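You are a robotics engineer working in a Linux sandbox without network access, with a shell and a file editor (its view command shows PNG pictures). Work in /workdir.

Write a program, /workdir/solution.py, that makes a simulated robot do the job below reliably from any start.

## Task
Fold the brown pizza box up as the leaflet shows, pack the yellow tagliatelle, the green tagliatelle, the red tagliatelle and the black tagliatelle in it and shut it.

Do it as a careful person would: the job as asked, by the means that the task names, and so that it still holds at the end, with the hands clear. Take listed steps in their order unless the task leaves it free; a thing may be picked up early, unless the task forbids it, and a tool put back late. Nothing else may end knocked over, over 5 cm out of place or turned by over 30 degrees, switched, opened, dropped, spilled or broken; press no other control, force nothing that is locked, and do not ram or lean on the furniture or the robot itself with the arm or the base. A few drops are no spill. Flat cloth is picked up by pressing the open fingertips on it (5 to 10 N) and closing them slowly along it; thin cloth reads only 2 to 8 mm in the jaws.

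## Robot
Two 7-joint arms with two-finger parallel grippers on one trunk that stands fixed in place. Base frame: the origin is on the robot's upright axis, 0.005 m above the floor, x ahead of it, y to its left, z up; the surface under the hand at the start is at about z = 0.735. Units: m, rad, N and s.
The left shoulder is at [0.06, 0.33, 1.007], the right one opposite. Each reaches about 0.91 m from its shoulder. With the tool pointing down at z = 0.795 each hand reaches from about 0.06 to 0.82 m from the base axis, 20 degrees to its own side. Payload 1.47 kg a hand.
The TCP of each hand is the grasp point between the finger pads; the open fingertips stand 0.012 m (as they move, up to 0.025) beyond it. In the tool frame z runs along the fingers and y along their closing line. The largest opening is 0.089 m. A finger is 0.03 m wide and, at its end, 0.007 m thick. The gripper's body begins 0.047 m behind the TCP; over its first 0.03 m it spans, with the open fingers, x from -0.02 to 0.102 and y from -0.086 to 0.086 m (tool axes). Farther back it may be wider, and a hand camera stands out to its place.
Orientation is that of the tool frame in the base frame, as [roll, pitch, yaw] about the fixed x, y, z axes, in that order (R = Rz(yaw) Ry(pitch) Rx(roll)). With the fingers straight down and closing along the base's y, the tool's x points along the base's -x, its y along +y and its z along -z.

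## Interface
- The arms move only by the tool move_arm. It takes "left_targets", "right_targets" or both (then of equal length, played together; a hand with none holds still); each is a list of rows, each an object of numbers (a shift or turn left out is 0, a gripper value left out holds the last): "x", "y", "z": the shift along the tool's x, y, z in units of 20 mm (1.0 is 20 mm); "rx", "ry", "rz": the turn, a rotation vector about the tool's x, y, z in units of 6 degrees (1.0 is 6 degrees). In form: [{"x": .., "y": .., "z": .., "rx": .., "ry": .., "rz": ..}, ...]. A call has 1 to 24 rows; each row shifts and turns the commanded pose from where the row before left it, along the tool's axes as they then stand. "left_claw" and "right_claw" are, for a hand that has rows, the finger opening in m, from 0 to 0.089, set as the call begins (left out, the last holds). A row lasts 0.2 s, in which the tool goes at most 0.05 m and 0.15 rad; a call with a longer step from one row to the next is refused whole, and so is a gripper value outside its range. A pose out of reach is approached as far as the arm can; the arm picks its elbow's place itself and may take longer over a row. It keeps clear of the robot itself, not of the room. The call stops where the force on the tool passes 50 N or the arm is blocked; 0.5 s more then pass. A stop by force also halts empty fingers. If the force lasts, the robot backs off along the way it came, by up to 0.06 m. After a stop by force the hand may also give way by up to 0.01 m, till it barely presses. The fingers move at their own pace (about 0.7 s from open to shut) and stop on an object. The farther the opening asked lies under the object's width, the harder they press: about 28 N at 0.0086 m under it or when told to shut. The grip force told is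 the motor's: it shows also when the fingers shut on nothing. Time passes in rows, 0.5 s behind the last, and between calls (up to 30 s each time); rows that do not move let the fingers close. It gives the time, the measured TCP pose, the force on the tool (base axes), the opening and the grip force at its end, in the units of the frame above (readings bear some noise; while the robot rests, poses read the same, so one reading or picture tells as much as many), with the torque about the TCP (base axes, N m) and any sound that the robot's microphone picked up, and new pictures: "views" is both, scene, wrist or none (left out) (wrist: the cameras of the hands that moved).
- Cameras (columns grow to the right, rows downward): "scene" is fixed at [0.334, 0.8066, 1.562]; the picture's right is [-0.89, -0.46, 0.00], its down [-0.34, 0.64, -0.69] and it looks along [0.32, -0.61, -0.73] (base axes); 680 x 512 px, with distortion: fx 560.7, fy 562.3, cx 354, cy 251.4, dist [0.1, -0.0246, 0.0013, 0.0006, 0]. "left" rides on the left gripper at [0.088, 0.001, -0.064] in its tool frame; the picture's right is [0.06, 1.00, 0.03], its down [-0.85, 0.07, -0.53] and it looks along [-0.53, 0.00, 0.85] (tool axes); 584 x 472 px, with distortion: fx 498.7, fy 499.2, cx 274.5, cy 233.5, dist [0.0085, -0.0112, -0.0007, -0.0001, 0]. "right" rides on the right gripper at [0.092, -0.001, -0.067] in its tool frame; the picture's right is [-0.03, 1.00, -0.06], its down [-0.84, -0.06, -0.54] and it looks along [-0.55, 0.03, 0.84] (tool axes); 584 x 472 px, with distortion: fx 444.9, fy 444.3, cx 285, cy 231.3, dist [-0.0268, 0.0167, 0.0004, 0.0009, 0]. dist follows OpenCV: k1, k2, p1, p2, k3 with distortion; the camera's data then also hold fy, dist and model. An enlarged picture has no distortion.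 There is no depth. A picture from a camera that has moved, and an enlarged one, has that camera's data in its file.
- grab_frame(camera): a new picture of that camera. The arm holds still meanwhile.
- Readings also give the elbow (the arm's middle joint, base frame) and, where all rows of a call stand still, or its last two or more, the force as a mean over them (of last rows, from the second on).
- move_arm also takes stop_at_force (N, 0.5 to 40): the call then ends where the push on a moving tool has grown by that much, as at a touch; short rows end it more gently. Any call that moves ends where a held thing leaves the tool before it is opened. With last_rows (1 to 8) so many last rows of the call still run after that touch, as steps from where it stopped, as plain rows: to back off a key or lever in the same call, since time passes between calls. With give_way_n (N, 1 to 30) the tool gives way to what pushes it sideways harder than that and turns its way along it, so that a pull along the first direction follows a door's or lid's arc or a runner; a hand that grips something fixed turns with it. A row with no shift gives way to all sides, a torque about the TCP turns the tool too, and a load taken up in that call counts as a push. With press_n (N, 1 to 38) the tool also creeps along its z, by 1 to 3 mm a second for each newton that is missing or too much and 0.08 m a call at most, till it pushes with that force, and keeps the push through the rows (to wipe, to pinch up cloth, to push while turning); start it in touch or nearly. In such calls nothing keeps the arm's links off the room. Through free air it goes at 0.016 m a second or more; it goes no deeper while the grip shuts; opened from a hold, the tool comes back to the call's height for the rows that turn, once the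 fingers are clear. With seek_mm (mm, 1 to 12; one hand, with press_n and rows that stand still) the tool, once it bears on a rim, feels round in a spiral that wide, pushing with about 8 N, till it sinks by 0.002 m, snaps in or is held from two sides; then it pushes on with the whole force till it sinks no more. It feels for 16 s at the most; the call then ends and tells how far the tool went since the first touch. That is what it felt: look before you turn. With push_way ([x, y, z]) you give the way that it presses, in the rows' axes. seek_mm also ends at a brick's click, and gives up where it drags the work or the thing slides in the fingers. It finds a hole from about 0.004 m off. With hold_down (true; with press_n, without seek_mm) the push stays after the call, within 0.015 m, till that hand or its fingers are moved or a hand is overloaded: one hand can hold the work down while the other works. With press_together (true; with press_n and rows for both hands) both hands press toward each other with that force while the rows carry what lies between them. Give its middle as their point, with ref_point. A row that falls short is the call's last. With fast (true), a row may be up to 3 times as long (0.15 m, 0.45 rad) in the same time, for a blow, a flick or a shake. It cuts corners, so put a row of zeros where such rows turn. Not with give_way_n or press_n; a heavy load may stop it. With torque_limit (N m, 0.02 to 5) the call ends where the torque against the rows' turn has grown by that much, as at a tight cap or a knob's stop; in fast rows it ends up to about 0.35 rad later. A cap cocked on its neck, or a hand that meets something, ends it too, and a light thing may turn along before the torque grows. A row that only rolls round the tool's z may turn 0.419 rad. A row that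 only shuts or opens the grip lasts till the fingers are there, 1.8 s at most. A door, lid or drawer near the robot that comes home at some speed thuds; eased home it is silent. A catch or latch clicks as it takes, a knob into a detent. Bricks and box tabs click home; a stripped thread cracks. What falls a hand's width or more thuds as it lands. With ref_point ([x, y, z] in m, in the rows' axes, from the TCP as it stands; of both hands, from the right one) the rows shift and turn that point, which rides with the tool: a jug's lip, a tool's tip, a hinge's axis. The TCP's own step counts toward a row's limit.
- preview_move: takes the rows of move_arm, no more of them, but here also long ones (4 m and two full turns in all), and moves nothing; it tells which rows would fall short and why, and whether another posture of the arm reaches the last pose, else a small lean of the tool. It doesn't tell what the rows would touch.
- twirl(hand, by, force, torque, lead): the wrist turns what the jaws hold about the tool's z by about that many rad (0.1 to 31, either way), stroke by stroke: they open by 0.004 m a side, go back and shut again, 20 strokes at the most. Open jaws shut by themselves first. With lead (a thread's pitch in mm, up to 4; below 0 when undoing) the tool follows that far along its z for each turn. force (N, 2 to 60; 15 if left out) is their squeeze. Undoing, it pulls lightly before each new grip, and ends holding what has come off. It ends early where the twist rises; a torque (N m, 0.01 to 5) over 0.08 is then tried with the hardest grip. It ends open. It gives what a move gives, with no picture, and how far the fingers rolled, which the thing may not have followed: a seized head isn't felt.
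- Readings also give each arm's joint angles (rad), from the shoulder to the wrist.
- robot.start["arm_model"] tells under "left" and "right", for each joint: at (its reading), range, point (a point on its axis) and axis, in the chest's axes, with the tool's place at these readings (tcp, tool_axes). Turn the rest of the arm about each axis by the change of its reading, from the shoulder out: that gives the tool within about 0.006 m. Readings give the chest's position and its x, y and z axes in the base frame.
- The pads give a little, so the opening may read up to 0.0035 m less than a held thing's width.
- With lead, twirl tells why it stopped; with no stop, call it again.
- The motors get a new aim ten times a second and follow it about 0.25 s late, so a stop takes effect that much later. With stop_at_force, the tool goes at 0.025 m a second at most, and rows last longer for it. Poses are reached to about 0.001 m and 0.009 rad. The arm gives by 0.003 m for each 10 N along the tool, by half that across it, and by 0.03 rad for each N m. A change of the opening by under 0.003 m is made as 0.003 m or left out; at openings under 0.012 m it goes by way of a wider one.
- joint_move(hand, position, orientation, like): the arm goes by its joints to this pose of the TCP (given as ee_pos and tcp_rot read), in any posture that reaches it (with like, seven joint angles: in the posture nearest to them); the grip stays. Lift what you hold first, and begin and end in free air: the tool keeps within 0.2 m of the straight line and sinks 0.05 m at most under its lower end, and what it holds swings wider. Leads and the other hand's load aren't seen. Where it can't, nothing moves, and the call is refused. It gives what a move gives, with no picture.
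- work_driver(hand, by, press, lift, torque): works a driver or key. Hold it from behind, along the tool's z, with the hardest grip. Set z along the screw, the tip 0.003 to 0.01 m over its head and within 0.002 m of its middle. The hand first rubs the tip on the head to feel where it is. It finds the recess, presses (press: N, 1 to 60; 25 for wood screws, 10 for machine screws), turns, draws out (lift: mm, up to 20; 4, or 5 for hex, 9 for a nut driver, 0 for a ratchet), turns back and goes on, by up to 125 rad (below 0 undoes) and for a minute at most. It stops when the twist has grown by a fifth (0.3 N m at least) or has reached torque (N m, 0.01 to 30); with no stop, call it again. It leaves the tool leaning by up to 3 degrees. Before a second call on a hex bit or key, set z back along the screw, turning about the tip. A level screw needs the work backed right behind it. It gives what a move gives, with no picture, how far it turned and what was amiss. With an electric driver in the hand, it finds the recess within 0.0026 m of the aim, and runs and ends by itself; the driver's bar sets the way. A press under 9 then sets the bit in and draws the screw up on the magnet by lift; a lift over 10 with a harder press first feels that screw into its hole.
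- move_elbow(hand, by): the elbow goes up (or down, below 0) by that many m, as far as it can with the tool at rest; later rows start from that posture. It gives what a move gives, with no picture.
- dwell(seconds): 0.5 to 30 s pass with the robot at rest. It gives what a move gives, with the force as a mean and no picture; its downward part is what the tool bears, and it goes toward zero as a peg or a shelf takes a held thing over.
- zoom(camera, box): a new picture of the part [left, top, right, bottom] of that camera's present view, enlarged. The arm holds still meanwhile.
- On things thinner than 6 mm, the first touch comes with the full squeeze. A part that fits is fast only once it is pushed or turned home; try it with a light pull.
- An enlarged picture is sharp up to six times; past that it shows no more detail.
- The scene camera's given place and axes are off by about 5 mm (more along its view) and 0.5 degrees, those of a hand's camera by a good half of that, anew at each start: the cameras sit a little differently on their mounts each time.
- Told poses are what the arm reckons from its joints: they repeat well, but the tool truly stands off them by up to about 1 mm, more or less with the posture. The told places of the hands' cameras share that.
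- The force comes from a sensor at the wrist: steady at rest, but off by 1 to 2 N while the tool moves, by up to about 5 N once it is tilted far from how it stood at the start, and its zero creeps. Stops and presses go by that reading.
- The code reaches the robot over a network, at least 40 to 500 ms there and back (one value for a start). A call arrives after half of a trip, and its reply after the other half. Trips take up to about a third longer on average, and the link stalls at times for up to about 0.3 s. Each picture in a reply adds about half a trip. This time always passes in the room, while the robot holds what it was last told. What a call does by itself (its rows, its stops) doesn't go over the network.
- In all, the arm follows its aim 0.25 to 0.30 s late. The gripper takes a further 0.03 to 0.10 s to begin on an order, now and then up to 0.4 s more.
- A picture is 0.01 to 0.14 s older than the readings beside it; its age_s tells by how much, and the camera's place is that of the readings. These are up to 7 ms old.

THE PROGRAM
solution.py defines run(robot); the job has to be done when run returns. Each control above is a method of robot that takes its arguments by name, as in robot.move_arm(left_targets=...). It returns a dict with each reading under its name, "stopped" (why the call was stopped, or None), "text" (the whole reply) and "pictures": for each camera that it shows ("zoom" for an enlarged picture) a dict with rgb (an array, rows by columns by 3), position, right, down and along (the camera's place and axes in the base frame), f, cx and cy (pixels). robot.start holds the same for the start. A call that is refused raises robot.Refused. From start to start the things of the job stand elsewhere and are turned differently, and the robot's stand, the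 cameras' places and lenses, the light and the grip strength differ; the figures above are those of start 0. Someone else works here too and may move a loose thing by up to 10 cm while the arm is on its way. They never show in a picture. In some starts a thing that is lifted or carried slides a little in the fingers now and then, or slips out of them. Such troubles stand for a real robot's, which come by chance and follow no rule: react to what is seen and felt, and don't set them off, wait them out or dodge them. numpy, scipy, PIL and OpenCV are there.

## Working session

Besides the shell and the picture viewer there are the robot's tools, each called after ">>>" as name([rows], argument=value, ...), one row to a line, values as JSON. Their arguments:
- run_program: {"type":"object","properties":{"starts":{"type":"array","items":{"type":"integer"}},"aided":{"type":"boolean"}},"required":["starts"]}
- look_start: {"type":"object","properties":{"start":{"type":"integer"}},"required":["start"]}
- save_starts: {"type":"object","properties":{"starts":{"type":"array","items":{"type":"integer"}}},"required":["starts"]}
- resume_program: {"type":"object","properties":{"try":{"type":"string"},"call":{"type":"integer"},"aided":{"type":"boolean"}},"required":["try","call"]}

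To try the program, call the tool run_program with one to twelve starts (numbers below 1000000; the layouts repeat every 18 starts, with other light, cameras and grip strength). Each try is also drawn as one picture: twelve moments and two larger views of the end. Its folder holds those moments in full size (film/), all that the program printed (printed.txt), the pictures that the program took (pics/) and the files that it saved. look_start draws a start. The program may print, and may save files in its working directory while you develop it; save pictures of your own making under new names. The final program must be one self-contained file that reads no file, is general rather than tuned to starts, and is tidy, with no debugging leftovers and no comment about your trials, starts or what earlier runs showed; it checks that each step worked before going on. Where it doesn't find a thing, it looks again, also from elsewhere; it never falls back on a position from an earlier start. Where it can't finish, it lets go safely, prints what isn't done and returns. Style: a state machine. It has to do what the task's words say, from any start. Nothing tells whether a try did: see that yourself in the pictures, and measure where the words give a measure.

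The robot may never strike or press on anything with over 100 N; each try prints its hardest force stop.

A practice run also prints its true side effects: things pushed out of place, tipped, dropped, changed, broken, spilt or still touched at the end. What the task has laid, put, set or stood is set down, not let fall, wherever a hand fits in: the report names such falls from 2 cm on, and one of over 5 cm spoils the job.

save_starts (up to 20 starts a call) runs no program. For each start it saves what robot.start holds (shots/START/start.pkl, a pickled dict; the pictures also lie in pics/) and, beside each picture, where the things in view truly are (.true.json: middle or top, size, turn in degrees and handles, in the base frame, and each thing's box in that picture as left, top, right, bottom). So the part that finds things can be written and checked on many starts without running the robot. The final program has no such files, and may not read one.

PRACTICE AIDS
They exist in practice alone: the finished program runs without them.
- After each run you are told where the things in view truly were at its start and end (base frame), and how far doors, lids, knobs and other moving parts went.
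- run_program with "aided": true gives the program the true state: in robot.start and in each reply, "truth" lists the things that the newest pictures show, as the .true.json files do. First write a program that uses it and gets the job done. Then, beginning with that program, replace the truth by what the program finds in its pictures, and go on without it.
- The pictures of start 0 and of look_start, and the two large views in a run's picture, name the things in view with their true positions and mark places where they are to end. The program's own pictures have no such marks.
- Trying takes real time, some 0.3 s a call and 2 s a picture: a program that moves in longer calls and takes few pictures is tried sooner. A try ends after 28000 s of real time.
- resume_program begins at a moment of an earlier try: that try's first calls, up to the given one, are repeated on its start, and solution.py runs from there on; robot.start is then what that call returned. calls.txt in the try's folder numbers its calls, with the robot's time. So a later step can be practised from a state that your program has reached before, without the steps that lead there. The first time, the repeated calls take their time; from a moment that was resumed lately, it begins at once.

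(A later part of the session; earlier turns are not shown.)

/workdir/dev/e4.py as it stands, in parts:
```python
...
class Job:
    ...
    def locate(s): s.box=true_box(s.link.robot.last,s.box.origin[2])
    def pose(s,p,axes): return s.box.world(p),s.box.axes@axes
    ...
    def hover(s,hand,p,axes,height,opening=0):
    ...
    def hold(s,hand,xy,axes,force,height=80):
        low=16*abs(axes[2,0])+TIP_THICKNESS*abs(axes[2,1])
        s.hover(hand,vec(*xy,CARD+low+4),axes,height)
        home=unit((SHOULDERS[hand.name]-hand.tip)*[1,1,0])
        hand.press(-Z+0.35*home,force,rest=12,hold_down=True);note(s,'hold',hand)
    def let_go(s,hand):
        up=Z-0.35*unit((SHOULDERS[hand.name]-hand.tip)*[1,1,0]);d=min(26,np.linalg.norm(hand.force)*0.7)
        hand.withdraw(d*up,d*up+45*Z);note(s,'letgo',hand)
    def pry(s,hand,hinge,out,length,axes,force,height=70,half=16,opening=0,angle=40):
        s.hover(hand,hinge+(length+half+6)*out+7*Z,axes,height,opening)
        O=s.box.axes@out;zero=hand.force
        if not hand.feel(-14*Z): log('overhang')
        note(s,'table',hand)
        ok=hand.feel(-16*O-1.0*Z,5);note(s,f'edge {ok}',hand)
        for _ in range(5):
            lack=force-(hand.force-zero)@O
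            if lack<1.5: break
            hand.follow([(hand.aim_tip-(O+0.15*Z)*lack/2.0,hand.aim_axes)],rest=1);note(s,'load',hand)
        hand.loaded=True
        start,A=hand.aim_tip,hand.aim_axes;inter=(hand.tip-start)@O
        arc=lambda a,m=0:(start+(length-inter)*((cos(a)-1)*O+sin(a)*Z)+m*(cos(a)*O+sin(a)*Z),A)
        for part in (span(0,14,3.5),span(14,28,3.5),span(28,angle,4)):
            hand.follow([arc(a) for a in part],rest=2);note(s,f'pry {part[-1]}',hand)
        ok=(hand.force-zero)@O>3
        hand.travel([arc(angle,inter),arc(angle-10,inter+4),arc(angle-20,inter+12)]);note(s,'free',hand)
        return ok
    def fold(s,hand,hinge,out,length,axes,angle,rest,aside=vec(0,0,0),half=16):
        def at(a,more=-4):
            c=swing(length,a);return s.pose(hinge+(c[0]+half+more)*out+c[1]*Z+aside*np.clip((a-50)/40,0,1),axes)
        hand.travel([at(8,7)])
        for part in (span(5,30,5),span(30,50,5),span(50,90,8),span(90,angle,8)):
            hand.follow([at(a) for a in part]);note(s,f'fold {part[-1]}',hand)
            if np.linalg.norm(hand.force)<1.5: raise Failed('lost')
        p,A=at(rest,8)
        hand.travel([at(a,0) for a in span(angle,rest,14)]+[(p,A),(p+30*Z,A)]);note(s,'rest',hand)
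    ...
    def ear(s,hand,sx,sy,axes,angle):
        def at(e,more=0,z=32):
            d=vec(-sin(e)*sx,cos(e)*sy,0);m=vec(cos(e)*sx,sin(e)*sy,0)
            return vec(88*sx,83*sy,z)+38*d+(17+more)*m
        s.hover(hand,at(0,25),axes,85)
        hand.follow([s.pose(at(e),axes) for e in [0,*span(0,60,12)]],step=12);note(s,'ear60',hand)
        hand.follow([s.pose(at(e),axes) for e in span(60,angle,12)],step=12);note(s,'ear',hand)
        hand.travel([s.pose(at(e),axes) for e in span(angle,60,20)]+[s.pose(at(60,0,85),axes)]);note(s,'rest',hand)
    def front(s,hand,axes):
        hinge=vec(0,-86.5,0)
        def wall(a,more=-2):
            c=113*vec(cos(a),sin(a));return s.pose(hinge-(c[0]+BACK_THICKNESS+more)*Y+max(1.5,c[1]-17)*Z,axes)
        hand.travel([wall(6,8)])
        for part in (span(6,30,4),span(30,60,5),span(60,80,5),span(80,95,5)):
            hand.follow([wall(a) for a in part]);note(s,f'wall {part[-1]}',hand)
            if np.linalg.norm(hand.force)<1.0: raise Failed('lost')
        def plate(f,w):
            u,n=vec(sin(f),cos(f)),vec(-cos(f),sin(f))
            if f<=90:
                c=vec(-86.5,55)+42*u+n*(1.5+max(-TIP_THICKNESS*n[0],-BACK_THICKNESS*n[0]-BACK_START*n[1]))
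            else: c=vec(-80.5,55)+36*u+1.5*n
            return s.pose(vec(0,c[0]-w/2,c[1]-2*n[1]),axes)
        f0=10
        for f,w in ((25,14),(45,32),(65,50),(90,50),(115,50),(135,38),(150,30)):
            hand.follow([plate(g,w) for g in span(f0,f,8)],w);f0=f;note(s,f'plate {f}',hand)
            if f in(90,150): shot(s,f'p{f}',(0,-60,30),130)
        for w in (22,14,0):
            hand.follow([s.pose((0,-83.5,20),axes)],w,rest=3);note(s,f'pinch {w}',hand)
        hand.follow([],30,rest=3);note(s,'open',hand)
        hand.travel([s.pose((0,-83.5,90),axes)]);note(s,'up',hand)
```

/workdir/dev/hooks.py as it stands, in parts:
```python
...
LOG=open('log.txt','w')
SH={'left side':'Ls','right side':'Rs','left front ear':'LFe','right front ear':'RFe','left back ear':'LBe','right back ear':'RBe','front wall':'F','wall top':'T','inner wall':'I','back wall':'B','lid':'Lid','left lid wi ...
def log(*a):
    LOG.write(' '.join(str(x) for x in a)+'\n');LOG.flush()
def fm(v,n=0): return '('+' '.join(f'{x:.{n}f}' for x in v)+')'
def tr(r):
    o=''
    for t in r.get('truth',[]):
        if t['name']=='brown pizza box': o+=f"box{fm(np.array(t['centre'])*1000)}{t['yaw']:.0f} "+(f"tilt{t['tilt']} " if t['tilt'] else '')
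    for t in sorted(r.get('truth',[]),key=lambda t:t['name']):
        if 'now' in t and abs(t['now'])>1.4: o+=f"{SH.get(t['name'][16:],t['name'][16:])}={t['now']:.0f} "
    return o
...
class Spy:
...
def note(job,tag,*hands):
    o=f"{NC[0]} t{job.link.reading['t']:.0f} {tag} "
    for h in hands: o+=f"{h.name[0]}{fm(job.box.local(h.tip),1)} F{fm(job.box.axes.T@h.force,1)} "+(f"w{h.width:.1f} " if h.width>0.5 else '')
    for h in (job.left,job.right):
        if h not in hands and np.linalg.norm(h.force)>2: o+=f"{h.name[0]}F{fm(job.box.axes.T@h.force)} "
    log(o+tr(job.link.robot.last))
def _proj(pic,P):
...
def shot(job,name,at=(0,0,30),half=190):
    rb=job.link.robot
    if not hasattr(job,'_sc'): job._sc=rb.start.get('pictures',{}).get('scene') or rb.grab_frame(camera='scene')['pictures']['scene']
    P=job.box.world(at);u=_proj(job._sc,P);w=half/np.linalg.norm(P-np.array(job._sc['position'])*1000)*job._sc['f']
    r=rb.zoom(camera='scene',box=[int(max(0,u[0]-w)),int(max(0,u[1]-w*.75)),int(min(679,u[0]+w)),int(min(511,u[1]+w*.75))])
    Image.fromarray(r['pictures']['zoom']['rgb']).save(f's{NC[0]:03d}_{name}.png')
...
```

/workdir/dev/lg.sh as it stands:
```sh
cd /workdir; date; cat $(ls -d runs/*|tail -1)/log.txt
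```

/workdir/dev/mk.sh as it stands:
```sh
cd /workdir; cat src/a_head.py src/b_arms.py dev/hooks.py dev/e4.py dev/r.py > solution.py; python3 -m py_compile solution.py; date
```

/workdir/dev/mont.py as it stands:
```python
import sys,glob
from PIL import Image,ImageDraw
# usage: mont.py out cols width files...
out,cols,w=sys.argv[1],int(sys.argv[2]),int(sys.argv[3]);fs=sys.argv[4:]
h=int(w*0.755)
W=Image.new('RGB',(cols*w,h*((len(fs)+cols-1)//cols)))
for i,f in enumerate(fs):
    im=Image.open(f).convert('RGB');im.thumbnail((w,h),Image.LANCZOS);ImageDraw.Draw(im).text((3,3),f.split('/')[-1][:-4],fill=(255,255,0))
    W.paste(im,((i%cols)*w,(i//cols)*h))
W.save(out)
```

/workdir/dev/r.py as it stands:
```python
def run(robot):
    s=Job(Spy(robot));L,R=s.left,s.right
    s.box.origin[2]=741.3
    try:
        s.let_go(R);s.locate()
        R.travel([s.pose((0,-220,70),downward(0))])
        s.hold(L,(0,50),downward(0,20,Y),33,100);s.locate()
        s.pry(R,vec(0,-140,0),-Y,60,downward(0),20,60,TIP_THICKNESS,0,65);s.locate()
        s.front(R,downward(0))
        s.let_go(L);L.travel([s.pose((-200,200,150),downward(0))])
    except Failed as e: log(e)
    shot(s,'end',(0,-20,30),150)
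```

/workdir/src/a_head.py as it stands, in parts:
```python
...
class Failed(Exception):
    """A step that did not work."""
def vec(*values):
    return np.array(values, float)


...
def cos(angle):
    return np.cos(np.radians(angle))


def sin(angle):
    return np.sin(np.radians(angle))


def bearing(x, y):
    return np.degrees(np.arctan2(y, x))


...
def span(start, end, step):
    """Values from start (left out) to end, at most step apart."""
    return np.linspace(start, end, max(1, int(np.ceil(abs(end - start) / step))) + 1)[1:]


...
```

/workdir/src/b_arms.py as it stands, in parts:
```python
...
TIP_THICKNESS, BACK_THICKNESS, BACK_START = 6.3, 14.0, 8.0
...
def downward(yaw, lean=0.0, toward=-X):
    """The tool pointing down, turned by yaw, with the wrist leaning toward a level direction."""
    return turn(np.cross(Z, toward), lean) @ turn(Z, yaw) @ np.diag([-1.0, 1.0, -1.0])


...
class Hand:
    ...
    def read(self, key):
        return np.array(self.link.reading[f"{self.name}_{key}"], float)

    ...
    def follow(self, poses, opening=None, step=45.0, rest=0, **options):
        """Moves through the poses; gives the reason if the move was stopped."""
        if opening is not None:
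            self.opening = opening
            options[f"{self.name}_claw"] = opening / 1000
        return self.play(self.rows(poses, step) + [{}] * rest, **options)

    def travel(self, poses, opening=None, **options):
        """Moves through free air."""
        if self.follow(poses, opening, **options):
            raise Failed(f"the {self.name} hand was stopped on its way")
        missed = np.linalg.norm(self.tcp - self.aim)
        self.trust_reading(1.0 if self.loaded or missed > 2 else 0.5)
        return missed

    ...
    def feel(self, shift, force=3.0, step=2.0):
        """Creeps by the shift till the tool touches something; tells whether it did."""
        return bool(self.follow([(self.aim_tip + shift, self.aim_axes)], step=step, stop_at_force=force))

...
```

```bash
cd /workdir && python3 - <<'EOF'
s=open('dev/e4.py').read()
s=s.replace("""        ok=hand.feel(-16*O-1.0*Z,5);note(s,f'edge {ok}',hand)
""","""        ok=hand.feel(-16*O,5);note(s,f'edge {ok}',hand)
""").replace("hand.aim_tip-(O+0.15*Z)*lack/2.0","hand.aim_tip-O*min(6,lack/2.0)")
s=s.replace("""        def wall(a,more=-2):
            c=113*vec(cos(a),sin(a));return s.pose(hinge-(c[0]+BACK_THICKNESS+more)*Y+max(1.5,c[1]-17)*Z,axes)
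        hand.travel([wall(6,8)])
        for part in (span(6,30,4),span(30,60,5),span(60,80,5),span(80,95,5)):""","""        def wall(a,more=0):
            c=np.interp(a,[10,30,80,100],[106,102,102,106])*vec(cos(a),sin(a));return s.pose(hinge-(c[0]+BACK_THICKNESS+more)*Y+max(1.5,c[1]-17)*Z,axes)
        p,A=wall(6,14);hand.travel([(p+35*Z,A),(p,A)])
        for part in (span(2,10,4),span(10,30,4),span(30,60,5),span(60,80,5),span(80,104,5)):""")
s=s.replace("f0=10\n        for f,w in ((25,14),(45,32),(65,50),(90,50)","f0=28\n        for f,w in ((40,14),(55,32),(70,50),(90,50)").replace("c=vec(-86.5,55)+42*u","c=vec(-86.5,55)+40*u")
open('dev/e4.py','w').write(s)
s=open('dev/r.py').read()
a=s.index("        s.let_go(R)");b=s.index("        s.pry")
s=s[:a]+s[b:]
s=s.replace("0,65)","0,50)")
open('dev/r.py','w').write(s)
s=open('dev/hooks.py').read()
s=s.replace("def tr(r):\n    o=''","LAST={}\ndef tr(r,diff=False):\n    o=''")
s=s.replace("""        if 'now' in t and abs(t['now'])>1.4: o+=""","""        if 'now' in t and abs(t['now']-(LAST.get(t['name'],0) if diff else 0))>1.4:
            if diff: LAST[t['name']]=t['now']
            o+=""").replace("log(o+tr(job.link.robot.last))","log(o+tr(job.link.robot.last,True))").replace("'right lid wing':'Rw'","'right lid wing':'Rw','lid flap':'Fl'")
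open('dev/hooks.py','w').write(s)
EOF
sh dev/mk.sh
```

```text
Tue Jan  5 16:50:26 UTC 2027
```

>>> resume_program(try="018_start5", call=86, aided=true)

```text
start 5: the program ran to its end; ended at 218 s after 34 calls; force stops 0; side effects: gift box is still touched; gift box inner is still touched; picture: runs/019_start5/film.png
truly, at the start (base frame, m): brown pizza box middle [0.506, 0.111, 0.743], turned 4.0 degrees; tagliatelle middle [0.606, -0.122, 0.755], turned -168.0 degrees; brown pizza box inside top [0.506, 0.113, 0.744], turned 4.0 degrees; tagliatelle middle [0.66, -0.338, 0.755], turned 7.0 degrees; tagliatelle middle [0.719, -0.097, 0.755], turned 76.0 degrees; tagliatelle middle [0.727, -0.189, 0.755], turned -147.0 degrees; brown pizza box right back ear middle [0.605, 0.231, 0.743], turned to 0.0 degrees (shut 90.0, open 0.0); brown pizza box back wall middle [0.497, 0.224, 0.743], turned to -0.0 degrees (shut 90.0, open 0.0); brown pizza box right side middle [0.614, 0.119, 0.743], turned to -0.0 degrees (shut 90.0, open 0.0); brown pizza box right lid wing middle [0.586, 0.342, 0.743], turned to 0.0 degrees (shut 90.0, open 0.0); brown pizza box lid middle [0.489, 0.332, 0.743], turned to 0.0 degrees (shut 90.0, open 0.0); brown pizza box left back ear middle [0.389, 0.215, 0.743], turned to 0.0 degrees (shut 90.0, open 0.0); brown pizza box left side middle [0.398, 0.103, 0.743], turned to -0.0 degrees (shut 90.0, open 0.0); brown pizza box right front ear middle [0.622, 0.007, 0.743], turned to -0.0 degrees (shut 90.0, open 0.0); brown pizza box inner wall middle [0.519, -0.061, 0.743], turned to -0.0 degrees (shut 90.0, open 0.0); brown pizza box left lid wing middle [0.391, 0.327, 0.743], turned to 0.0 degrees (shut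 90.0, open 0.0)
truly, at the end (base frame, m): brown pizza box middle [0.473, 0.124, 0.743], turned 4.0 degrees; tagliatelle middle [0.606, -0.122, 0.755], turned -168.0 degrees; brown pizza box inside top [0.472, 0.126, 0.744], turned 4.0 degrees; tagliatelle middle [0.66, -0.338, 0.755], turned 7.0 degrees; tagliatelle middle [0.719, -0.097, 0.755], turned 76.0 degrees; tagliatelle middle [0.727, -0.189, 0.755], turned -147.0 degrees; brown pizza box inner wall middle [0.479, 0.036, 0.82], turned to 53.2 degrees (shut 90.0, open 0.0); brown pizza box back wall middle [0.464, 0.237, 0.743], turned to 0.0 degrees (shut 90.0, open 0.0); brown pizza box wall top middle [0.48, 0.02, 0.797], turned to 4.5 degrees (shut 90.0, open 0.0); brown pizza box left back ear middle [0.398, 0.214, 0.778], turned to 66.5 degrees (shut 90.0, open 0.0); brown pizza box right back ear middle [0.533, 0.223, 0.778], turned to 67.2 degrees (shut 90.0, open 0.0); brown pizza box front wall middle [0.479, 0.029, 0.768], turned to 71.5 degrees (shut 90.0, open 0.0); brown pizza box left front ear middle [0.413, 0.032, 0.779], turned to 80.9 degrees (shut 90.0, open 0.0); brown pizza box right front ear middle [0.545, 0.041, 0.779], turned to 80.8 degrees (shut 90.0, open 0.0); brown pizza box left side middle [0.38, 0.117, 0.767], turned to 65.9 degrees (shut 90.0, open 0.0); brown pizza box right side middle [0.565, 0.131, 0.767], turned to 65.8 degrees (shut 90.0, open 0.0)
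truly, parts that move: brown pizza box right back ear turns from 90 (shut) to 0 (open) degrees: 0 at the start, 0 to 67.2 on the way, 67.2 at the end; brown pizza box back wall turns from 90 (shut) to 0 (open) degrees: -0 at the start, -0 to -0 on the way, 0 at the end; brown pizza box right side turns from 90 (shut) to 0 (open) degrees: -0 at the start, -0 to 66.9 on the way, 65.8 at the end; brown pizza box right lid wing turns from 90 (shut) to 0 (open) degrees: 0 at the start, 0 to 0 on the way, 0 at the end; brown pizza box lid turns from 90 (shut) to 0 (open) degrees: 0 at the start, 0 to 0 on the way, 0 at the end; brown pizza box left back ear turns from 90 (shut) to 0 (open) degrees: 0 at the start, 0 to 66.5 on the way, 66.5 at the end; brown pizza box left side turns from 90 (shut) to 0 (open) degrees: -0 at the start, -0 to 67.2 on the way, 65.9 at the end; brown pizza box right front ear turns from 90 (shut) to 0 (open) degrees: -0 at the start, -0 to 111 on the way, 80.8 at the end
```

```bash
sh /workdir/dev/lg.sh; cd /workdir; python3 dev/mont.py tmp/m.png 3 500 runs/019*/s0*.png
```

```text
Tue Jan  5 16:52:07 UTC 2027
2 t164 table r(-0.8 -212.6 0.7) F(-0.0 -0.4 -0.1) lF(-4 1 37) box(471 122 743)4 LBe=66 LFe=67 Ls=62 RBe=67 RFe=66 Rs=63 
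3 t165 edge True r(-0.7 -212.2 0.9) F(-0.1 -0.4 0.1) lF(-4 2 37) box(471 122 743)4 
4 t166 load r(-0.6 -205.3 0.5) F(-0.6 -0.1 1.9) lF(-4 1 36) box(471 122 743)4 
5 t167 load r(-0.5 -202.9 0.6) F(-1.2 -4.8 2.0) lF(-4 1 36) box(471 122 743)4 
6 t168 load r(-0.4 -202.3 0.6) F(-2.4 -11.5 4.1) lF(-3 2 37) box(471 122 743)4 
7 t169 load r(0.1 -201.2 0.5) F(-3.1 -17.2 6.0) lF(-3 2 36) box(471 122 743)4 
8 t170 load r(0.7 -200.6 0.8) F(-3.4 -18.9 6.8) lF(-3 3 36) box(472 123 743)4 
9 t172 pry 14.0 r(0.8 -199.1 9.4) F(-0.5 -16.9 1.5) lF(-4 4 37) box(472 123 743)4 I=5 T=5 
10 t174 pry 28.0 r(1.2 -194.9 21.4) F(-1.7 -17.7 4.2) lF(-3 4 37) box(472 124 743)4 I=12 T=11 
11 t176 pry 50.0 r(1.6 -180.3 40.0) F(-4.1 -17.2 13.1) lF(-3 5 36) box(472 124 743)4 I=38 
12 t178 free r(-1.0 -202.7 36.4) F(-0.1 -0.5 0.6) lF(-4 5 38) box(472 124 743)4 I=14 T=-1 
14 t180 wall 10.0 r(0.0 -208.6 0.6) F(-2.2 -6.9 2.1) lF(-3 5 37) box(472 124 743)4 
15 t181 wall 30.0 r(-0.1 -193.0 33.6) F(-2.4 -7.5 2.9) lF(-3 5 37) box(472 124 743)4 F=4 I=34 T=11 
16 t183 wall 60.0 r(-0.0 -153.0 70.9) F(-2.1 -4.5 1.9) lF(-3 5 36) box(472 124 743)4 F=27 I=48 T=15 
17 t185 wall 80.0 r(0.4 -118.7 84.0) F(-1.3 -3.2 3.3) lF(-3 5 36) box(472 124 743)4 F=48 I=52 
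18 t186 wall 104.0 r(0.3 -74.8 86.6) F(0.0 -2.2 3.1) lF(-3 4 37) box(472 124 743)4 F=79 I=47 LFe=87 Ls=60 RFe=87 Rs=60 T=11 
19 t187 plate 40 r(0.1 -72.9 89.4) F(-1.2 -2.5 1.6) w13.1 lF(-3 5 36) box(472 124 743)4 F=88 I=40 LFe=96 RFe=96 T=8 
20 t188 plate 55 r(0.6 -70.2 83.6) F(-0.0 -0.7 5.1) w32.0 lF(-3 5 37) box(472 124 743)4 F=92 I=43 LFe=104 RFe=104 
21 t189 plate 70 r(0.8 -72.4 74.3) F(-0.2 -0.3 6.7) w52.0 lF(-2 5 36) box(472 124 743)4 F=95 I=47 LFe=110 Ls=62 RFe=110 Rs=62 T=10 
22 t191 plate 90 r(1.4 -69.6 58.2) F(0.6 -0.3 4.8) w54.4 lF(-3 4 36) box(472 124 743)4 F=93 I=49 LFe=107 RFe=107 
25 t193 plate 115 r(1.7 -69.6 45.3) F(0.4 -0.2 7.2) w56.0 lF(-2 4 36) box(472 124 743)4 F=94 LFe=110 Ls=64 RFe=110 Rs=64 
26 t194 plate 135 r(1.8 -69.4 38.1) F(-1.2 -0.4 13.0) w44.8 lF(-2 4 36) box(472 124 743)4 I=55 
27 t195 plate 150 r(2.1 -69.5 36.4) F(-0.5 1.3 16.2) w45.6 lF(-2 4 36) box(472 124 743)4 I=57 
29 t197 pinch 22 r(2.4 -74.3 33.8) F(-0.5 5.3 17.2) w45.1 lF(-2 4 36) box(472 124 743)4 F=88 I=62 LFe=105 RFe=105 
30 t203 pinch 14 r(2.4 -75.9 32.6) F(-0.3 4.0 15.2) w44.5 lF(-2 4 36) box(473 124 743)4 F=86 I=68 Ls=66 Rs=66 
31 t210 pinch 0 r(2.3 -77.0 31.0) F(-0.4 2.1 14.0) w44.8 lF(-2 4 36) box(473 124 743)4 F=84 I=72 
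32 t216 open r(2.2 -76.8 33.7) F(-0.3 -2.1 3.4) w43.5 lF(-2 4 36) box(473 124 743)4 LFe=102 RFe=102 T=7 
   ! 33 stopped in row 2 (right hand): the held thing left the tool; the commanded pose is now the measured one
the right hand was stopped on its way
```

View /workdir/tmp/m.png

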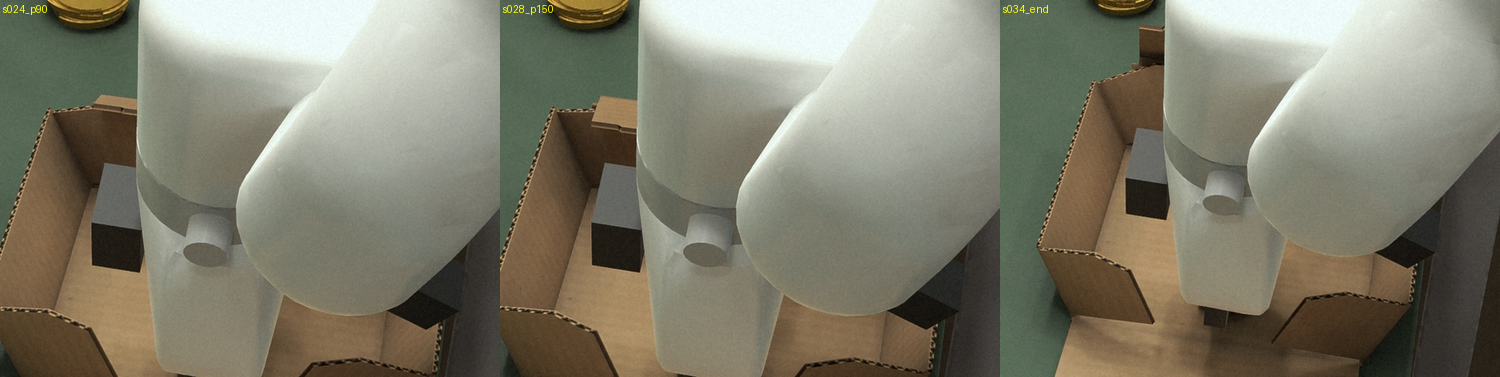

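```bash
cd /workdir && sed -n '3p' runs/019*/all.txt | cut -c1-400
python3 - <<'EOF'
s=open('dev/e4.py').read()
s=s.replace("""        ok=hand.feel(-16*O,5);note(s,f'edge {ok}',hand)
        for _ in range(5):""","""        for _ in range(7):""")
a=s.index("        def plate(f,w):")
s=s[:a]+'''    def roll(s,hand):
        def plate(f):
            u,n=vec(sin(f),cos(f)),vec(-cos(f),sin(f))
            c=vec(-84,60)+40*u+n*(TIP_THICKNESS*abs(n[0])-2)
            return s.pose(vec(0,*c),downward(0))
        f0=45
        for f in (70,90,110,125):
            hand.follow([plate(g) for g in span(f0,f,8)]);f0=f;note(s,f'plate {f}',hand)
        hand.loaded=True
        hand.travel([plate(g) for g in span(125,55,14)]+[s.pose((0,-100,90),downward(0)),s.pose((0,-160,80),downward(0))],step=15);note(s,'released',hand)
        def jaws(near,far):
            d=far-near;return s.pose(vec(0,*(near+far)/2),downward(0,bearing(*d),-Y)),np.linalg.norm(d)
        def vee(f):
            k=(f-60)/120;u,n=vec(sin(f),cos(f)),vec(-cos(f),sin(f))
            return vec(-87,28-8*k),vec(-84+3.5*k,60-5*k)+36*u+1.5*n
        n,f=vee(60)
        p,w=jaws(n+[-48,0],f+[-48,0]);hand.travel([p],w);note(s,'tilted',hand)
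        hand.follow([jaws(n,f)[0]],step=6);note(s,'vee 60',hand)
        for a in range(75,181,15):
            p,w=jaws(*vee(a));hand.follow([p],w,step=4);note(s,f'vee {a} {w:.0f}',hand)
        hand.follow([],0,rest=3);note(s,'pinch',hand)
        hand.follow([],24,rest=3);note(s,'open',hand)
        hand.travel([s.pose((0,-83.5,90),downward(0))]);note(s,'up',hand)
'''
open('dev/e4.py','w').write(s)
s=open('dev/r.py').read()
a=s.index("        s.pry");b=s.index("        s.let_go(L)")
s=s[:a]+"        s.roll(R)\n"+s[b:]
open('dev/r.py','w').write(s)
EOF
sh dev/mk.sh
```

```text
3 move_arm t165.2 lF(-3.8 1.3 37.1) r[8] (485 -90 766) F(-0.1 -0.4 0.1) w0 q(-0.3 0.6 0.8 2.1 -0.7 0.7 -2.2) box(471 122 743)4 LBe=66 LFe=67 Ls=62 RBe=67 RFe=66 Rs=63 stopped in row 2 (right hand): F
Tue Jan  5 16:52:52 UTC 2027
```

>>> resume_program(try="019_start5", call=104, aided=true)

```text
start 5: the program ran to its end; ended at 221 s after 22 calls; force stops 0; side effects: none; picture: runs/020_start5/film.png
truly, at the start (base frame, m): brown pizza box middle [0.506, 0.111, 0.743], turned 4.0 degrees; tagliatelle middle [0.606, -0.122, 0.755], turned -168.0 degrees; brown pizza box inside top [0.506, 0.113, 0.744], turned 4.0 degrees; tagliatelle middle [0.66, -0.338, 0.755], turned 7.0 degrees; tagliatelle middle [0.719, -0.097, 0.755], turned 76.0 degrees; tagliatelle middle [0.727, -0.189, 0.755], turned -147.0 degrees; brown pizza box right back ear middle [0.605, 0.231, 0.743], turned to 0.0 degrees (shut 90.0, open 0.0); brown pizza box back wall middle [0.497, 0.224, 0.743], turned to -0.0 degrees (shut 90.0, open 0.0); brown pizza box right side middle [0.614, 0.119, 0.743], turned to -0.0 degrees (shut 90.0, open 0.0); brown pizza box right lid wing middle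 [0.586, 0.342, 0.743], turned to 0.0 degrees (shut 90.0, open 0.0); brown pizza box lid middle [0.489, 0.332, 0.743], turned to 0.0 degrees (shut 90.0, open 0.0); brown pizza box left back ear middle [0.389, 0.215, 0.743], turned to 0.0 degrees (shut 90.0, open 0.0); brown pizza box left side middle [0.398, 0.103, 0.743], turned to -0.0 degrees (shut 90.0, open 0.0); brown pizza box right front ear middle [0.622, 0.007, 0.743], turned to -0.0 degrees (shut 90.0, open 0.0); brown pizza box inner wall middle [0.519, -0.061, 0.743], turned to -0.0 degrees (shut 90.0, open 0.0); brown pizza box left lid wing middle [0.391, 0.327, 0.743], turned to 0.0 degrees (shut 90.0, open 0.0)
truly, at the end (base frame, m): brown pizza box middle [0.471, 0.123, 0.743], turned 4.0 degrees; tagliatelle middle [0.606, -0.122, 0.755], turned -168.0 degrees; brown pizza box inside top [0.471, 0.125, 0.744], turned 4.0 degrees; tagliatelle middle [0.66, -0.338, 0.755], turned 7.0 degrees; tagliatelle middle [0.719, -0.097, 0.755], turned 76.0 degrees; tagliatelle middle [0.727, -0.189, 0.755], turned -147.0 degrees; brown pizza box inner wall middle [0.479, 0.023, 0.801], turned to 90.0 degrees (shut 90.0, open 0.0); brown pizza box wall top middle [0.48, 0.001, 0.786], turned to 13.9 degrees (shut 90.0, open 0.0); brown pizza box front wall middle [0.479, 0.02, 0.763], turned to 49.0 degrees (shut 90.0, open 0.0); brown pizza box right front ear middle [0.548, 0.047, 0.781], turned to 92.9 degrees (shut 90.0, open 0.0); brown pizza box left front ear middle [0.407, 0.037, 0.781], turned to 92.9 degrees (shut 90.0, open 0.0); brown pizza box right side middle [0.567, 0.13, 0.766], turned to 58.5 degrees (shut 90.0, open 0.0); brown pizza box left side middle [0.376, 0.117, 0.766], turned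 to 58.6 degrees (shut 90.0, open 0.0); brown pizza box left lid wing middle [0.358, 0.341, 0.743], turned to 0.0 degrees (shut 90.0, open 0.0); brown pizza box right back ear middle [0.537, 0.223, 0.78], turned to 67.2 degrees (shut 90.0, open 0.0); brown pizza box left back ear middle [0.393, 0.213, 0.779], turned to 66.5 degrees (shut 90.0, open 0.0)
truly, parts that move: brown pizza box right back ear turns from 90 (shut) to 0 (open) degrees: 0 at the start, 0 to 67.2 on the way, 67.2 at the end; brown pizza box back wall turns from 90 (shut) to 0 (open) degrees: -0 at the start, -0 to -0 on the way, -0 at the end; brown pizza box right side turns from 90 (shut) to 0 (open) degrees: -0 at the start, -0 to 67.4 on the way, 58.5 at the end; brown pizza box right lid wing turns from 90 (shut) to 0 (open) degrees: 0 at the start, 0 to 0 on the way, 0 at the end; brown pizza box lid turns from 90 (shut) to 0 (open) degrees: 0 at the start, 0 to 0 on the way, 0 at the end; brown pizza box left back ear turns from 90 (shut) to 0 (open) degrees: 0 at the start, 0 to 66.5 on the way, 66.5 at the end; brown pizza box left side turns from 90 (shut) to 0 (open) degrees: -0 at the start, -0 to 68.4 on the way, 58.6 at the end; brown pizza box right front ear turns from 90 (shut) to 0 (open) degrees: -0 at the start, -0 to 162.8 on the way, 92.9 at the end
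```

```bash
sh /workdir/dev/lg.sh
```

```text
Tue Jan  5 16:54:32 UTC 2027
1 t188 plate 70 r(0.2 -44.6 76.6) F(-0.6 -2.2 6.8) lF(-3 4 37) box(472 124 743)4 F=101 I=45 LBe=66 LFe=121 Ls=64 RBe=67 RFe=121 Rs=63 T=10 
2 t189 plate 90 r(-0.0 -39.4 69.1) F(-3.8 -4.0 20.2) lF(-2 4 36) box(472 124 743)4 F=103 I=50 LFe=130 Ls=66 RFe=130 Rs=66 T=13 
3 t190 plate 110 r(-0.1 -38.2 66.4) F(-8.2 -5.1 33.0) lF(-2 4 35) box(472 124 743)4 I=51 LFe=133 RFe=135 T=15 
4 t191 plate 125 r(0.1 -37.3 64.5) F(-8.7 -1.3 40.9) lF(-1 4 35) box(472 124 743)4 I=53 LFe=136 Ls=68 RFe=137 Rs=67 
5 t195 released r(-0.4 -160.3 78.7) F(-0.2 -0.5 0.3) lF(-2 5 37) box(472 124 743)4 F=57 I=28 LFe=76 Ls=64 RFe=76 Rs=63 T=4 
6 t197 tilted r(1.1 -118.4 53.7) F(2.4 -1.7 -0.6) w61.1 lF(-2 5 37) box(473 124 743)4 F=73 LFe=81 RFe=81 
7 t200 vee 60 r(0.6 -70.6 54.0) F(1.8 -3.5 1.3) w62.4 lF(-2 4 36) box(473 124 743)4 F=99 I=34 LFe=112 RFe=112 T=6 
8 t201 vee 75 57 r(0.8 -67.6 51.2) F(0.3 -2.8 3.6) w59.2 lF(-2 4 36) box(473 124 743)4 F=102 I=42 LFe=122 RFe=122 T=10 
9 t202 vee 90 53 r(0.7 -66.1 48.7) F(-0.1 -3.5 6.6) w54.4 lF(-2 5 37) box(473 124 743)4 F=105 I=47 LFe=134 RFe=133 T=13 
10 t203 vee 105 47 r(0.6 -63.6 45.0) F(-1.4 -0.9 10.5) w49.3 lF(-2 4 35) box(473 124 743)4 F=108 I=55 LFe=146 RFe=146 T=16 
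11 t204 vee 120 40 r(0.6 -60.9 45.5) F(-1.8 1.1 20.0) w44.5 lF(-2 4 35) box(473 124 743)4 F=110 I=57 LFe=152 RFe=152 T=19 
12 t206 vee 135 33 r(0.8 -58.3 48.0) F(-4.6 2.7 30.8) w37.6 lF(-1 4 35) box(473 124 743)4 LFe=155 RFe=155 T=20 
13 t206 vee 150 25 r(0.4 -70.3 27.9) F(0.5 0.8 5.7) w26.9 lF(-2 4 36) box(473 124 743)4 F=98 I=111 LFe=163 Ls=59 RFe=163 Rs=58 T=33 
14 t207 vee 165 17 r(0.7 -77.1 23.6) F(-0.8 -2.4 4.6) w18.9 lF(-2 3 36) box(473 124 743)4 F=92 I=131 LFe=154 RFe=154 T=30 
15 t209 vee 180 8 r(0.6 -82.2 20.1) F(0.9 -1.5 1.9) w6.1 lF(-2 4 36) box(473 124 743)4 F=96 I=152 LFe=112 RFe=112 T=28 
16 t215 pinch r(0.5 -82.3 20.1) F(1.8 -1.5 2.3) w6.1 lF(-2 4 36) box(473 124 743)4 T=27 
17 t216 open r(0.1 -82.6 19.1) F(-0.0 -1.7 0.5) w24.0 lF(-2 4 36) box(473 124 743)4 F=86 T=25 
18 t217 up r(0.3 -82.8 89.0) F(0.4 -0.4 0.3) w24.0 lF(-1 4 35) box(473 124 743)4 F=49 I=91 LFe=95 RFe=95 T=14 
19 t219 letgo l(0.2 47.7 58.3) F(-0.8 0.4 -0.7) box(471 123 743)4 I=90 LFe=93 RFe=93 
```

```bash
cd /workdir
for r in 010 011; do echo $r; cut -c1-230 runs/${r}_start5/log.txt | tail -14; done; ls runs/010_start5 runs/011_start5
```

```text
010
a a 83.6 c 96.8 44.1 F 4.3 1.3 e 1.8 2.1 Mtip 0.164
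a a 97.5 c 84.0 44.5 F 4.1 -2.1 e 0.9 -0.5 Mtip 0.181
r a 92.3 c 89.0 44.9 F 3.0 -1.5 e 1.0 -0.1 Mtip 0.142
r a 87.7 c 92.9 45.3 F 2.3 -1.3 e -0.1 0.3 Mtip 0.114
r a 81.8 c 98.4 45.6 F 1.9 -1.2 e 0.4 0.6 Mtip 0.103
r a 63.7 c 107.4 45.2 F 1.4 -0.3 e -0.6 0.2 Mtip 0.070
r a 49.7 c 117.4 45.1 F -0.3 -0.3 e -0.6 0.1 Mtip -0.005
dwell a 49.7 c 117.4 45.2 F -0.5 -0.3 e -0.6 0.2 Mtip -0.011
a a 49.7 c 82.1 45.1 F -0.6 -0.1 e -0.9 0.1 Mtip -0.028
dwell a 49.7 c 82.6 45.5 F -0.2 0.1 e -0.4 0.5 Mtip -0.009
r a 49.7 c 117.6 45.2 F -0.3 -0.3 e -0.4 0.2 Mtip -0.001
a a 49.7 c 65.4 42.5 F -0.4 -0.2 e -0.6 0.5 Mtip -0.019
r a 49.7 c 117.3 45.2 F 0.2 -0.4 e -0.7 0.2 Mtip 0.023
dwell a 49.7 c 117.2 45.3 F -0.3 -0.3 e -0.8 0.3 Mtip -0.003
011
fold a 119.5 c 65.2 43.0 F 4.5 -0.4 []
rel a 40.9 c 131.7 29.8 F -0.6 0.6 []
fold a 119.8 c 65.2 42.8 F 4.1 -0.2 []
rel a 41.4 c 131.5 30.3 F -0.4 0.8 []
fold a 140.2 c 51.3 32.3 F 8.9 6.1 []
rel a 51.0 c 124.2 36.0 F 0.4 1.8 []
fold a 149.1 c 46.0 25.8 F 5.7 24.7 []
rel a 69.8 c 115.1 44.1 F -3.6 8.4 []
fold a 161.6 c 43.5 17.7 F 1.2 29.1 []
rel a 82.5 c 115.6 39.0 F -0.5 -0.4 []
fold a 161.8 c 42.4 18.1 F -1.7 30.3 []
dwell a 161.9 c 42.6 18.0 F -1.6 30.3 []
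rel a 83.3 c 115.3 39.8 F -0.6 -0.6 []
dwell a 83.3 c 115.3 39.9 F -0.8 -0.6 []
runs/010_start5:
calls.txt
film
film.png
log.txt
pics
printed.txt
solution.py

runs/011_start5:
calls.txt
film
film.png
log.txt
over.pkl
over.png
pics
printed.txt
solution.py
```

View /workdir/runs/011_start5/over.png

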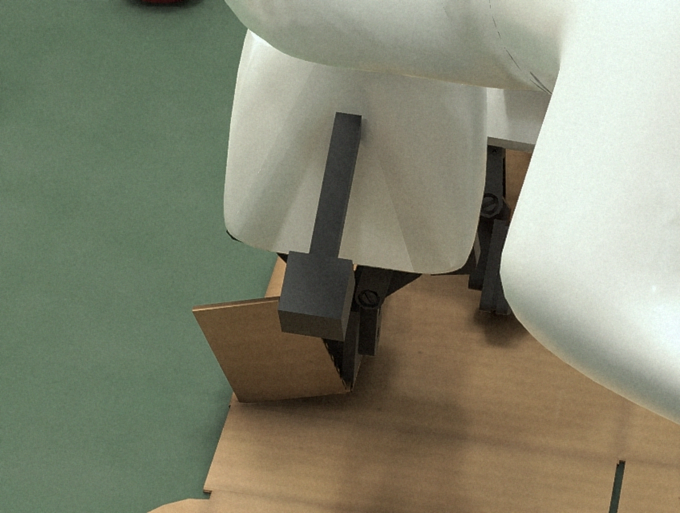

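```bash
cd /workdir && ls tmp | head -50; cat runs/011_start5/log.txt | head -8; sed -n '/^def run/,$p' runs/011_start5/solution.py
```

```text
all0.png
all1.png
all2.png
g.py
g_open.png
g_open2.png
g_shut.png
g_shut2.png
g_side.png
g_side2.png
leaf.png
leaf.py
m.png
maps.py
ortho.png
ortho.py
tab.py
fold a 88.2 c 98.0 44.8 F 2.9 0.8 []
dwell a 88.2 c 98.0 44.8 F 3.0 0.7 []
rel a 49.7 c 137.8 23.3 F -0.2 -0.4 []
fold a 119.5 c 65.2 43.0 F 4.5 -0.4 []
rel a 40.9 c 131.7 29.8 F -0.6 0.6 []
fold a 119.8 c 65.2 42.8 F 4.1 -0.2 []
rel a 41.4 c 131.5 30.3 F -0.4 0.8 []
fold a 140.2 c 51.3 32.3 F 8.9 6.1 []
def run(robot):
    A=Ex(robot)
    L=('left',)
    def st(tag):
        a=np.radians(now(A,'right side'));f=A.B.T@A.r['left_mean force']+[0,0,0.4];c=A.tip('left')
        log(tag,'a %.1f c %.1f %.1f F %.1f %.1f'%(np.degrees(a),c[0],c[2],f[0],f[2]),[l for l in A.r['text'].split('\n') if not l.startswith(('t:','left_','right_','chest','left joints allow','right joints allow'))])
    R=ry(0)@rz(270)@DOWN
    def pt(x,z): return (np.array([x,65,z]),R)
    def arc(a):
        r=np.radians(a);u=np.array([np.cos(r),np.sin(r)]);n=np.array([np.sin(r),-np.cos(r)])
        if a<=90: c=np.array([81.5,1.5])+54*u+1.5*n+[14,-12]
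        else: c=np.array([81.5,1.5])+44*u+1.5*n+n*max(6*n[0],14*n[0]-7*n[1])
        return pt(*c)
    def sweep(a,b): return [arc(x) for x in np.linspace(a,b,int(abs(b-a)/10)+2)[1:]]
    A.mv('left',*pt(140,50));A.mv('left',*arc(40))
    A.path('left',sweep(40,90),still=2);st('fold')
    A.r=robot.dwell(seconds=10);st('dwell')
    A.path('left',sweep(90,40),still=2);st('rel')
    for m,b in ((125,50),(125,50),(150,60),(170,70),(182,70)):
        A.path('left',sweep(b,m),still=2);st('fold')
        A.path('left',sweep(m,b),still=2);st('rel')
    A.path('left',sweep(70,182),still=2);st('fold')
    A.r=robot.dwell(seconds=5);st('dwell')
    A.shot('over',(60,0,20),0.15)
    A.path('left',sweep(182,70),still=2);st('rel')
    A.r=robot.dwell(seconds=10);st('dwell')
```

```bash
cd /workdir && python3 - <<'EOF'
s=open('dev/e4.py').read()
s=s.replace("""(span(5,30,5),span(30,50,5),span(50,90,8),span(90,angle,8)):
            hand.follow([at(a) for a in part]);note(s,f'fold {part[-1]}',hand)
            if np.linalg.norm(hand.force)<1.5: raise Failed('lost')""","""(span(5,90,7),span(90,140,8),*[[a] for a in span(140,angle,10)]):
            hand.follow([at(a) for a in part]);note(s,f'fold {part[-1]}',hand)
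            if np.linalg.norm(hand.force)>28: angle=part[-1];break""")
s=s.replace("""            return vec(88*sx,83*sy,z)+38*d+(17+more)*m
        s.hover(hand,at(0,25),axes,85)
        hand.follow([s.pose(at(e),axes) for e in [0,*span(0,60,12)]],step=12)""","""            return vec(84*sx,83*sy,z)+38*d+(17+more)*m
        s.hover(hand,at(-60,12),axes,85)
        hand.follow([s.pose(at(e),axes) for e in span(-60,60,12)],step=12)""")
open('dev/e4.py','w').write(s)
EOF
cat > dev/r.py <<'EOF'
def run(robot):
    s=Job(Spy(robot));L,R=s.left,s.right
    s.box.origin[2]=741.3
    try:
        for sx in (-1,1):
            s.locate()
            L.travel([s.pose((160*sx,60,130),downward(0))])
            s.fold(L,vec(81.5*sx,-20,0),sx*X,54,downward(0),200,70,55*Y)
            L.travel([s.pose((130*sx,60,130),downward(0))])
        s.locate()
        for sx in (1,-1): s.ear(L,sx,1,downward(0),150)
        s.let_go(R)
        s.hold(R,(0,-175),downward(0,35,-Y),15,70)
        s.locate()
        for sx in (-1,1): s.ear(L,sx,-1,downward(0),150)
        s.let_go(R);s.locate()
        R.travel([s.pose((0,-220,70),downward(0,20,-Y))])
        s.hold(L,(0,50),downward(0,20,Y),31,100);s.locate()
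        s.pry(R,vec(0,-140,0),-Y,60,downward(0),20,60,TIP_THICKNESS,0,50);s.locate()
        s.front(R,downward(0))
        s.roll(R)
        s.let_go(L);L.travel([s.pose((-200,200,150),downward(0))])
    except Failed as e: log(e)
    shot(s,'end',(0,-20,30),150)
EOF
sh dev/mk.sh
```

```text
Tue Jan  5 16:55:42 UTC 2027
```

>>> resume_program(try="017_start5", call=62, aided=true)

```text
start 5: the program ran to its end; ended at 250 s after 82 calls; force stops 0; side effects: gift box is still touched; picture: runs/021_start5/film.png
truly, at the start (base frame, m): brown pizza box middle [0.506, 0.111, 0.743], turned 4.0 degrees; tagliatelle middle [0.606, -0.122, 0.755], turned -168.0 degrees; brown pizza box inside top [0.506, 0.113, 0.744], turned 4.0 degrees; tagliatelle middle [0.66, -0.338, 0.755], turned 7.0 degrees; tagliatelle middle [0.719, -0.097, 0.755], turned 76.0 degrees; tagliatelle middle [0.727, -0.189, 0.755], turned -147.0 degrees; brown pizza box right back ear middle [0.605, 0.231, 0.743], turned to 0.0 degrees (shut 90.0, open 0.0); brown pizza box back wall middle [0.497, 0.224, 0.743], turned to -0.0 degrees (shut 90.0, open 0.0); brown pizza box right side middle [0.614, 0.119, 0.743], turned to -0.0 degrees (shut 90.0, open 0.0); brown pizza box right lid wing middle [0.586, 0.342, 0.743], turned to 0.0 degrees (shut 90.0, open 0.0); brown pizza box lid middle [0.489, 0.332, 0.743], turned to 0.0 degrees (shut 90.0, open 0.0); brown pizza box left back ear middle [0.389, 0.215, 0.743], turned to 0.0 degrees (shut 90.0, open 0.0); brown pizza box left side middle [0.398, 0.103, 0.743], turned to -0.0 degrees (shut 90.0, open 0.0); brown pizza box right front ear middle [0.622, 0.007, 0.743], turned to -0.0 degrees (shut 90.0,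 open 0.0); brown pizza box inner wall middle [0.519, -0.061, 0.743], turned to -0.0 degrees (shut 90.0, open 0.0); brown pizza box left lid wing middle [0.391, 0.327, 0.743], turned to 0.0 degrees (shut 90.0, open 0.0)
truly, at the end (base frame, m): brown pizza box middle [0.477, 0.129, 0.743], turned 5.0 degrees; tagliatelle middle [0.606, -0.122, 0.755], turned -168.0 degrees; brown pizza box inside top [0.477, 0.131, 0.744], turned 5.0 degrees; tagliatelle middle [0.66, -0.338, 0.755], turned 7.0 degrees; tagliatelle middle [0.719, -0.097, 0.755], turned 76.0 degrees; tagliatelle middle [0.727, -0.189, 0.755], turned -147.0 degrees; brown pizza box inner wall middle [0.486, 0.024, 0.811], turned to 66.5 degrees (shut 90.0, open 0.0); brown pizza box back wall middle [0.468, 0.242, 0.743], turned to 0.2 degrees (shut 90.0, open 0.0); brown pizza box left back ear middle [0.415, 0.215, 0.771], turned to 74.6 degrees (shut 90.0, open 0.0); brown pizza box right back ear middle [0.526, 0.223, 0.772], turned to 77.8 degrees (shut 90.0, open 0.0); brown pizza box wall top middle [0.487, 0.009, 0.788], turned to 11.7 degrees (shut 90.0, open 0.0); brown pizza box front wall middle [0.486, 0.026, 0.764], turned to 51.9 degrees (shut 90.0, open 0.0); brown pizza box right front ear middle [0.54, 0.047, 0.772], turned to 82.4 degrees (shut 90.0, open 0.0); brown pizza box left front ear middle [0.43, 0.038, 0.771], turned to 83.9 degrees (shut 90.0, open 0.0); brown pizza box left side middle [0.394, 0.122, 0.769], turned to 85.6 degrees (shut 90.0, open 0.0); brown pizza box right side middle [0.561, 0.136, 0.769], turned to 83.7 degrees (shut 90.0, open 0.0)
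truly, parts that move: brown pizza box right back ear turns from 90 (shut) to 0 (open) degrees: 0 at the start, -42.7 to 147.3 on the way, 77.8 at the end; brown pizza box back wall turns from 90 (shut) to 0 (open) degrees: -0 at the start, -0 to 0.2 on the way, 0.2 at the end; brown pizza box right side turns from 90 (shut) to 0 (open) degrees: -0 at the start, -0 to 151.9 on the way, 83.7 at the end; brown pizza box right lid wing turns from 90 (shut) to 0 (open) degrees: 0 at the start, 0 to 0 on the way, 0 at the end; brown pizza box lid turns from 90 (shut) to 0 (open) degrees: 0 at the start, -0.2 to 0 on the way, -0.2 at the end; brown pizza box left back ear turns from 90 (shut) to 0 (open) degrees: 0 at the start, -78.8 to 147.7 on the way, 74.6 at the end; brown pizza box left side turns from 90 (shut) to 0 (open) degrees: -0 at the start, -0 to 162.2 on the way, 85.6 at the end; brown pizza box right front ear turns from 90 (shut) to 0 (open) degrees: -0 at the start, -42.7 to 144.9 on the way, 82.4 at the end
```

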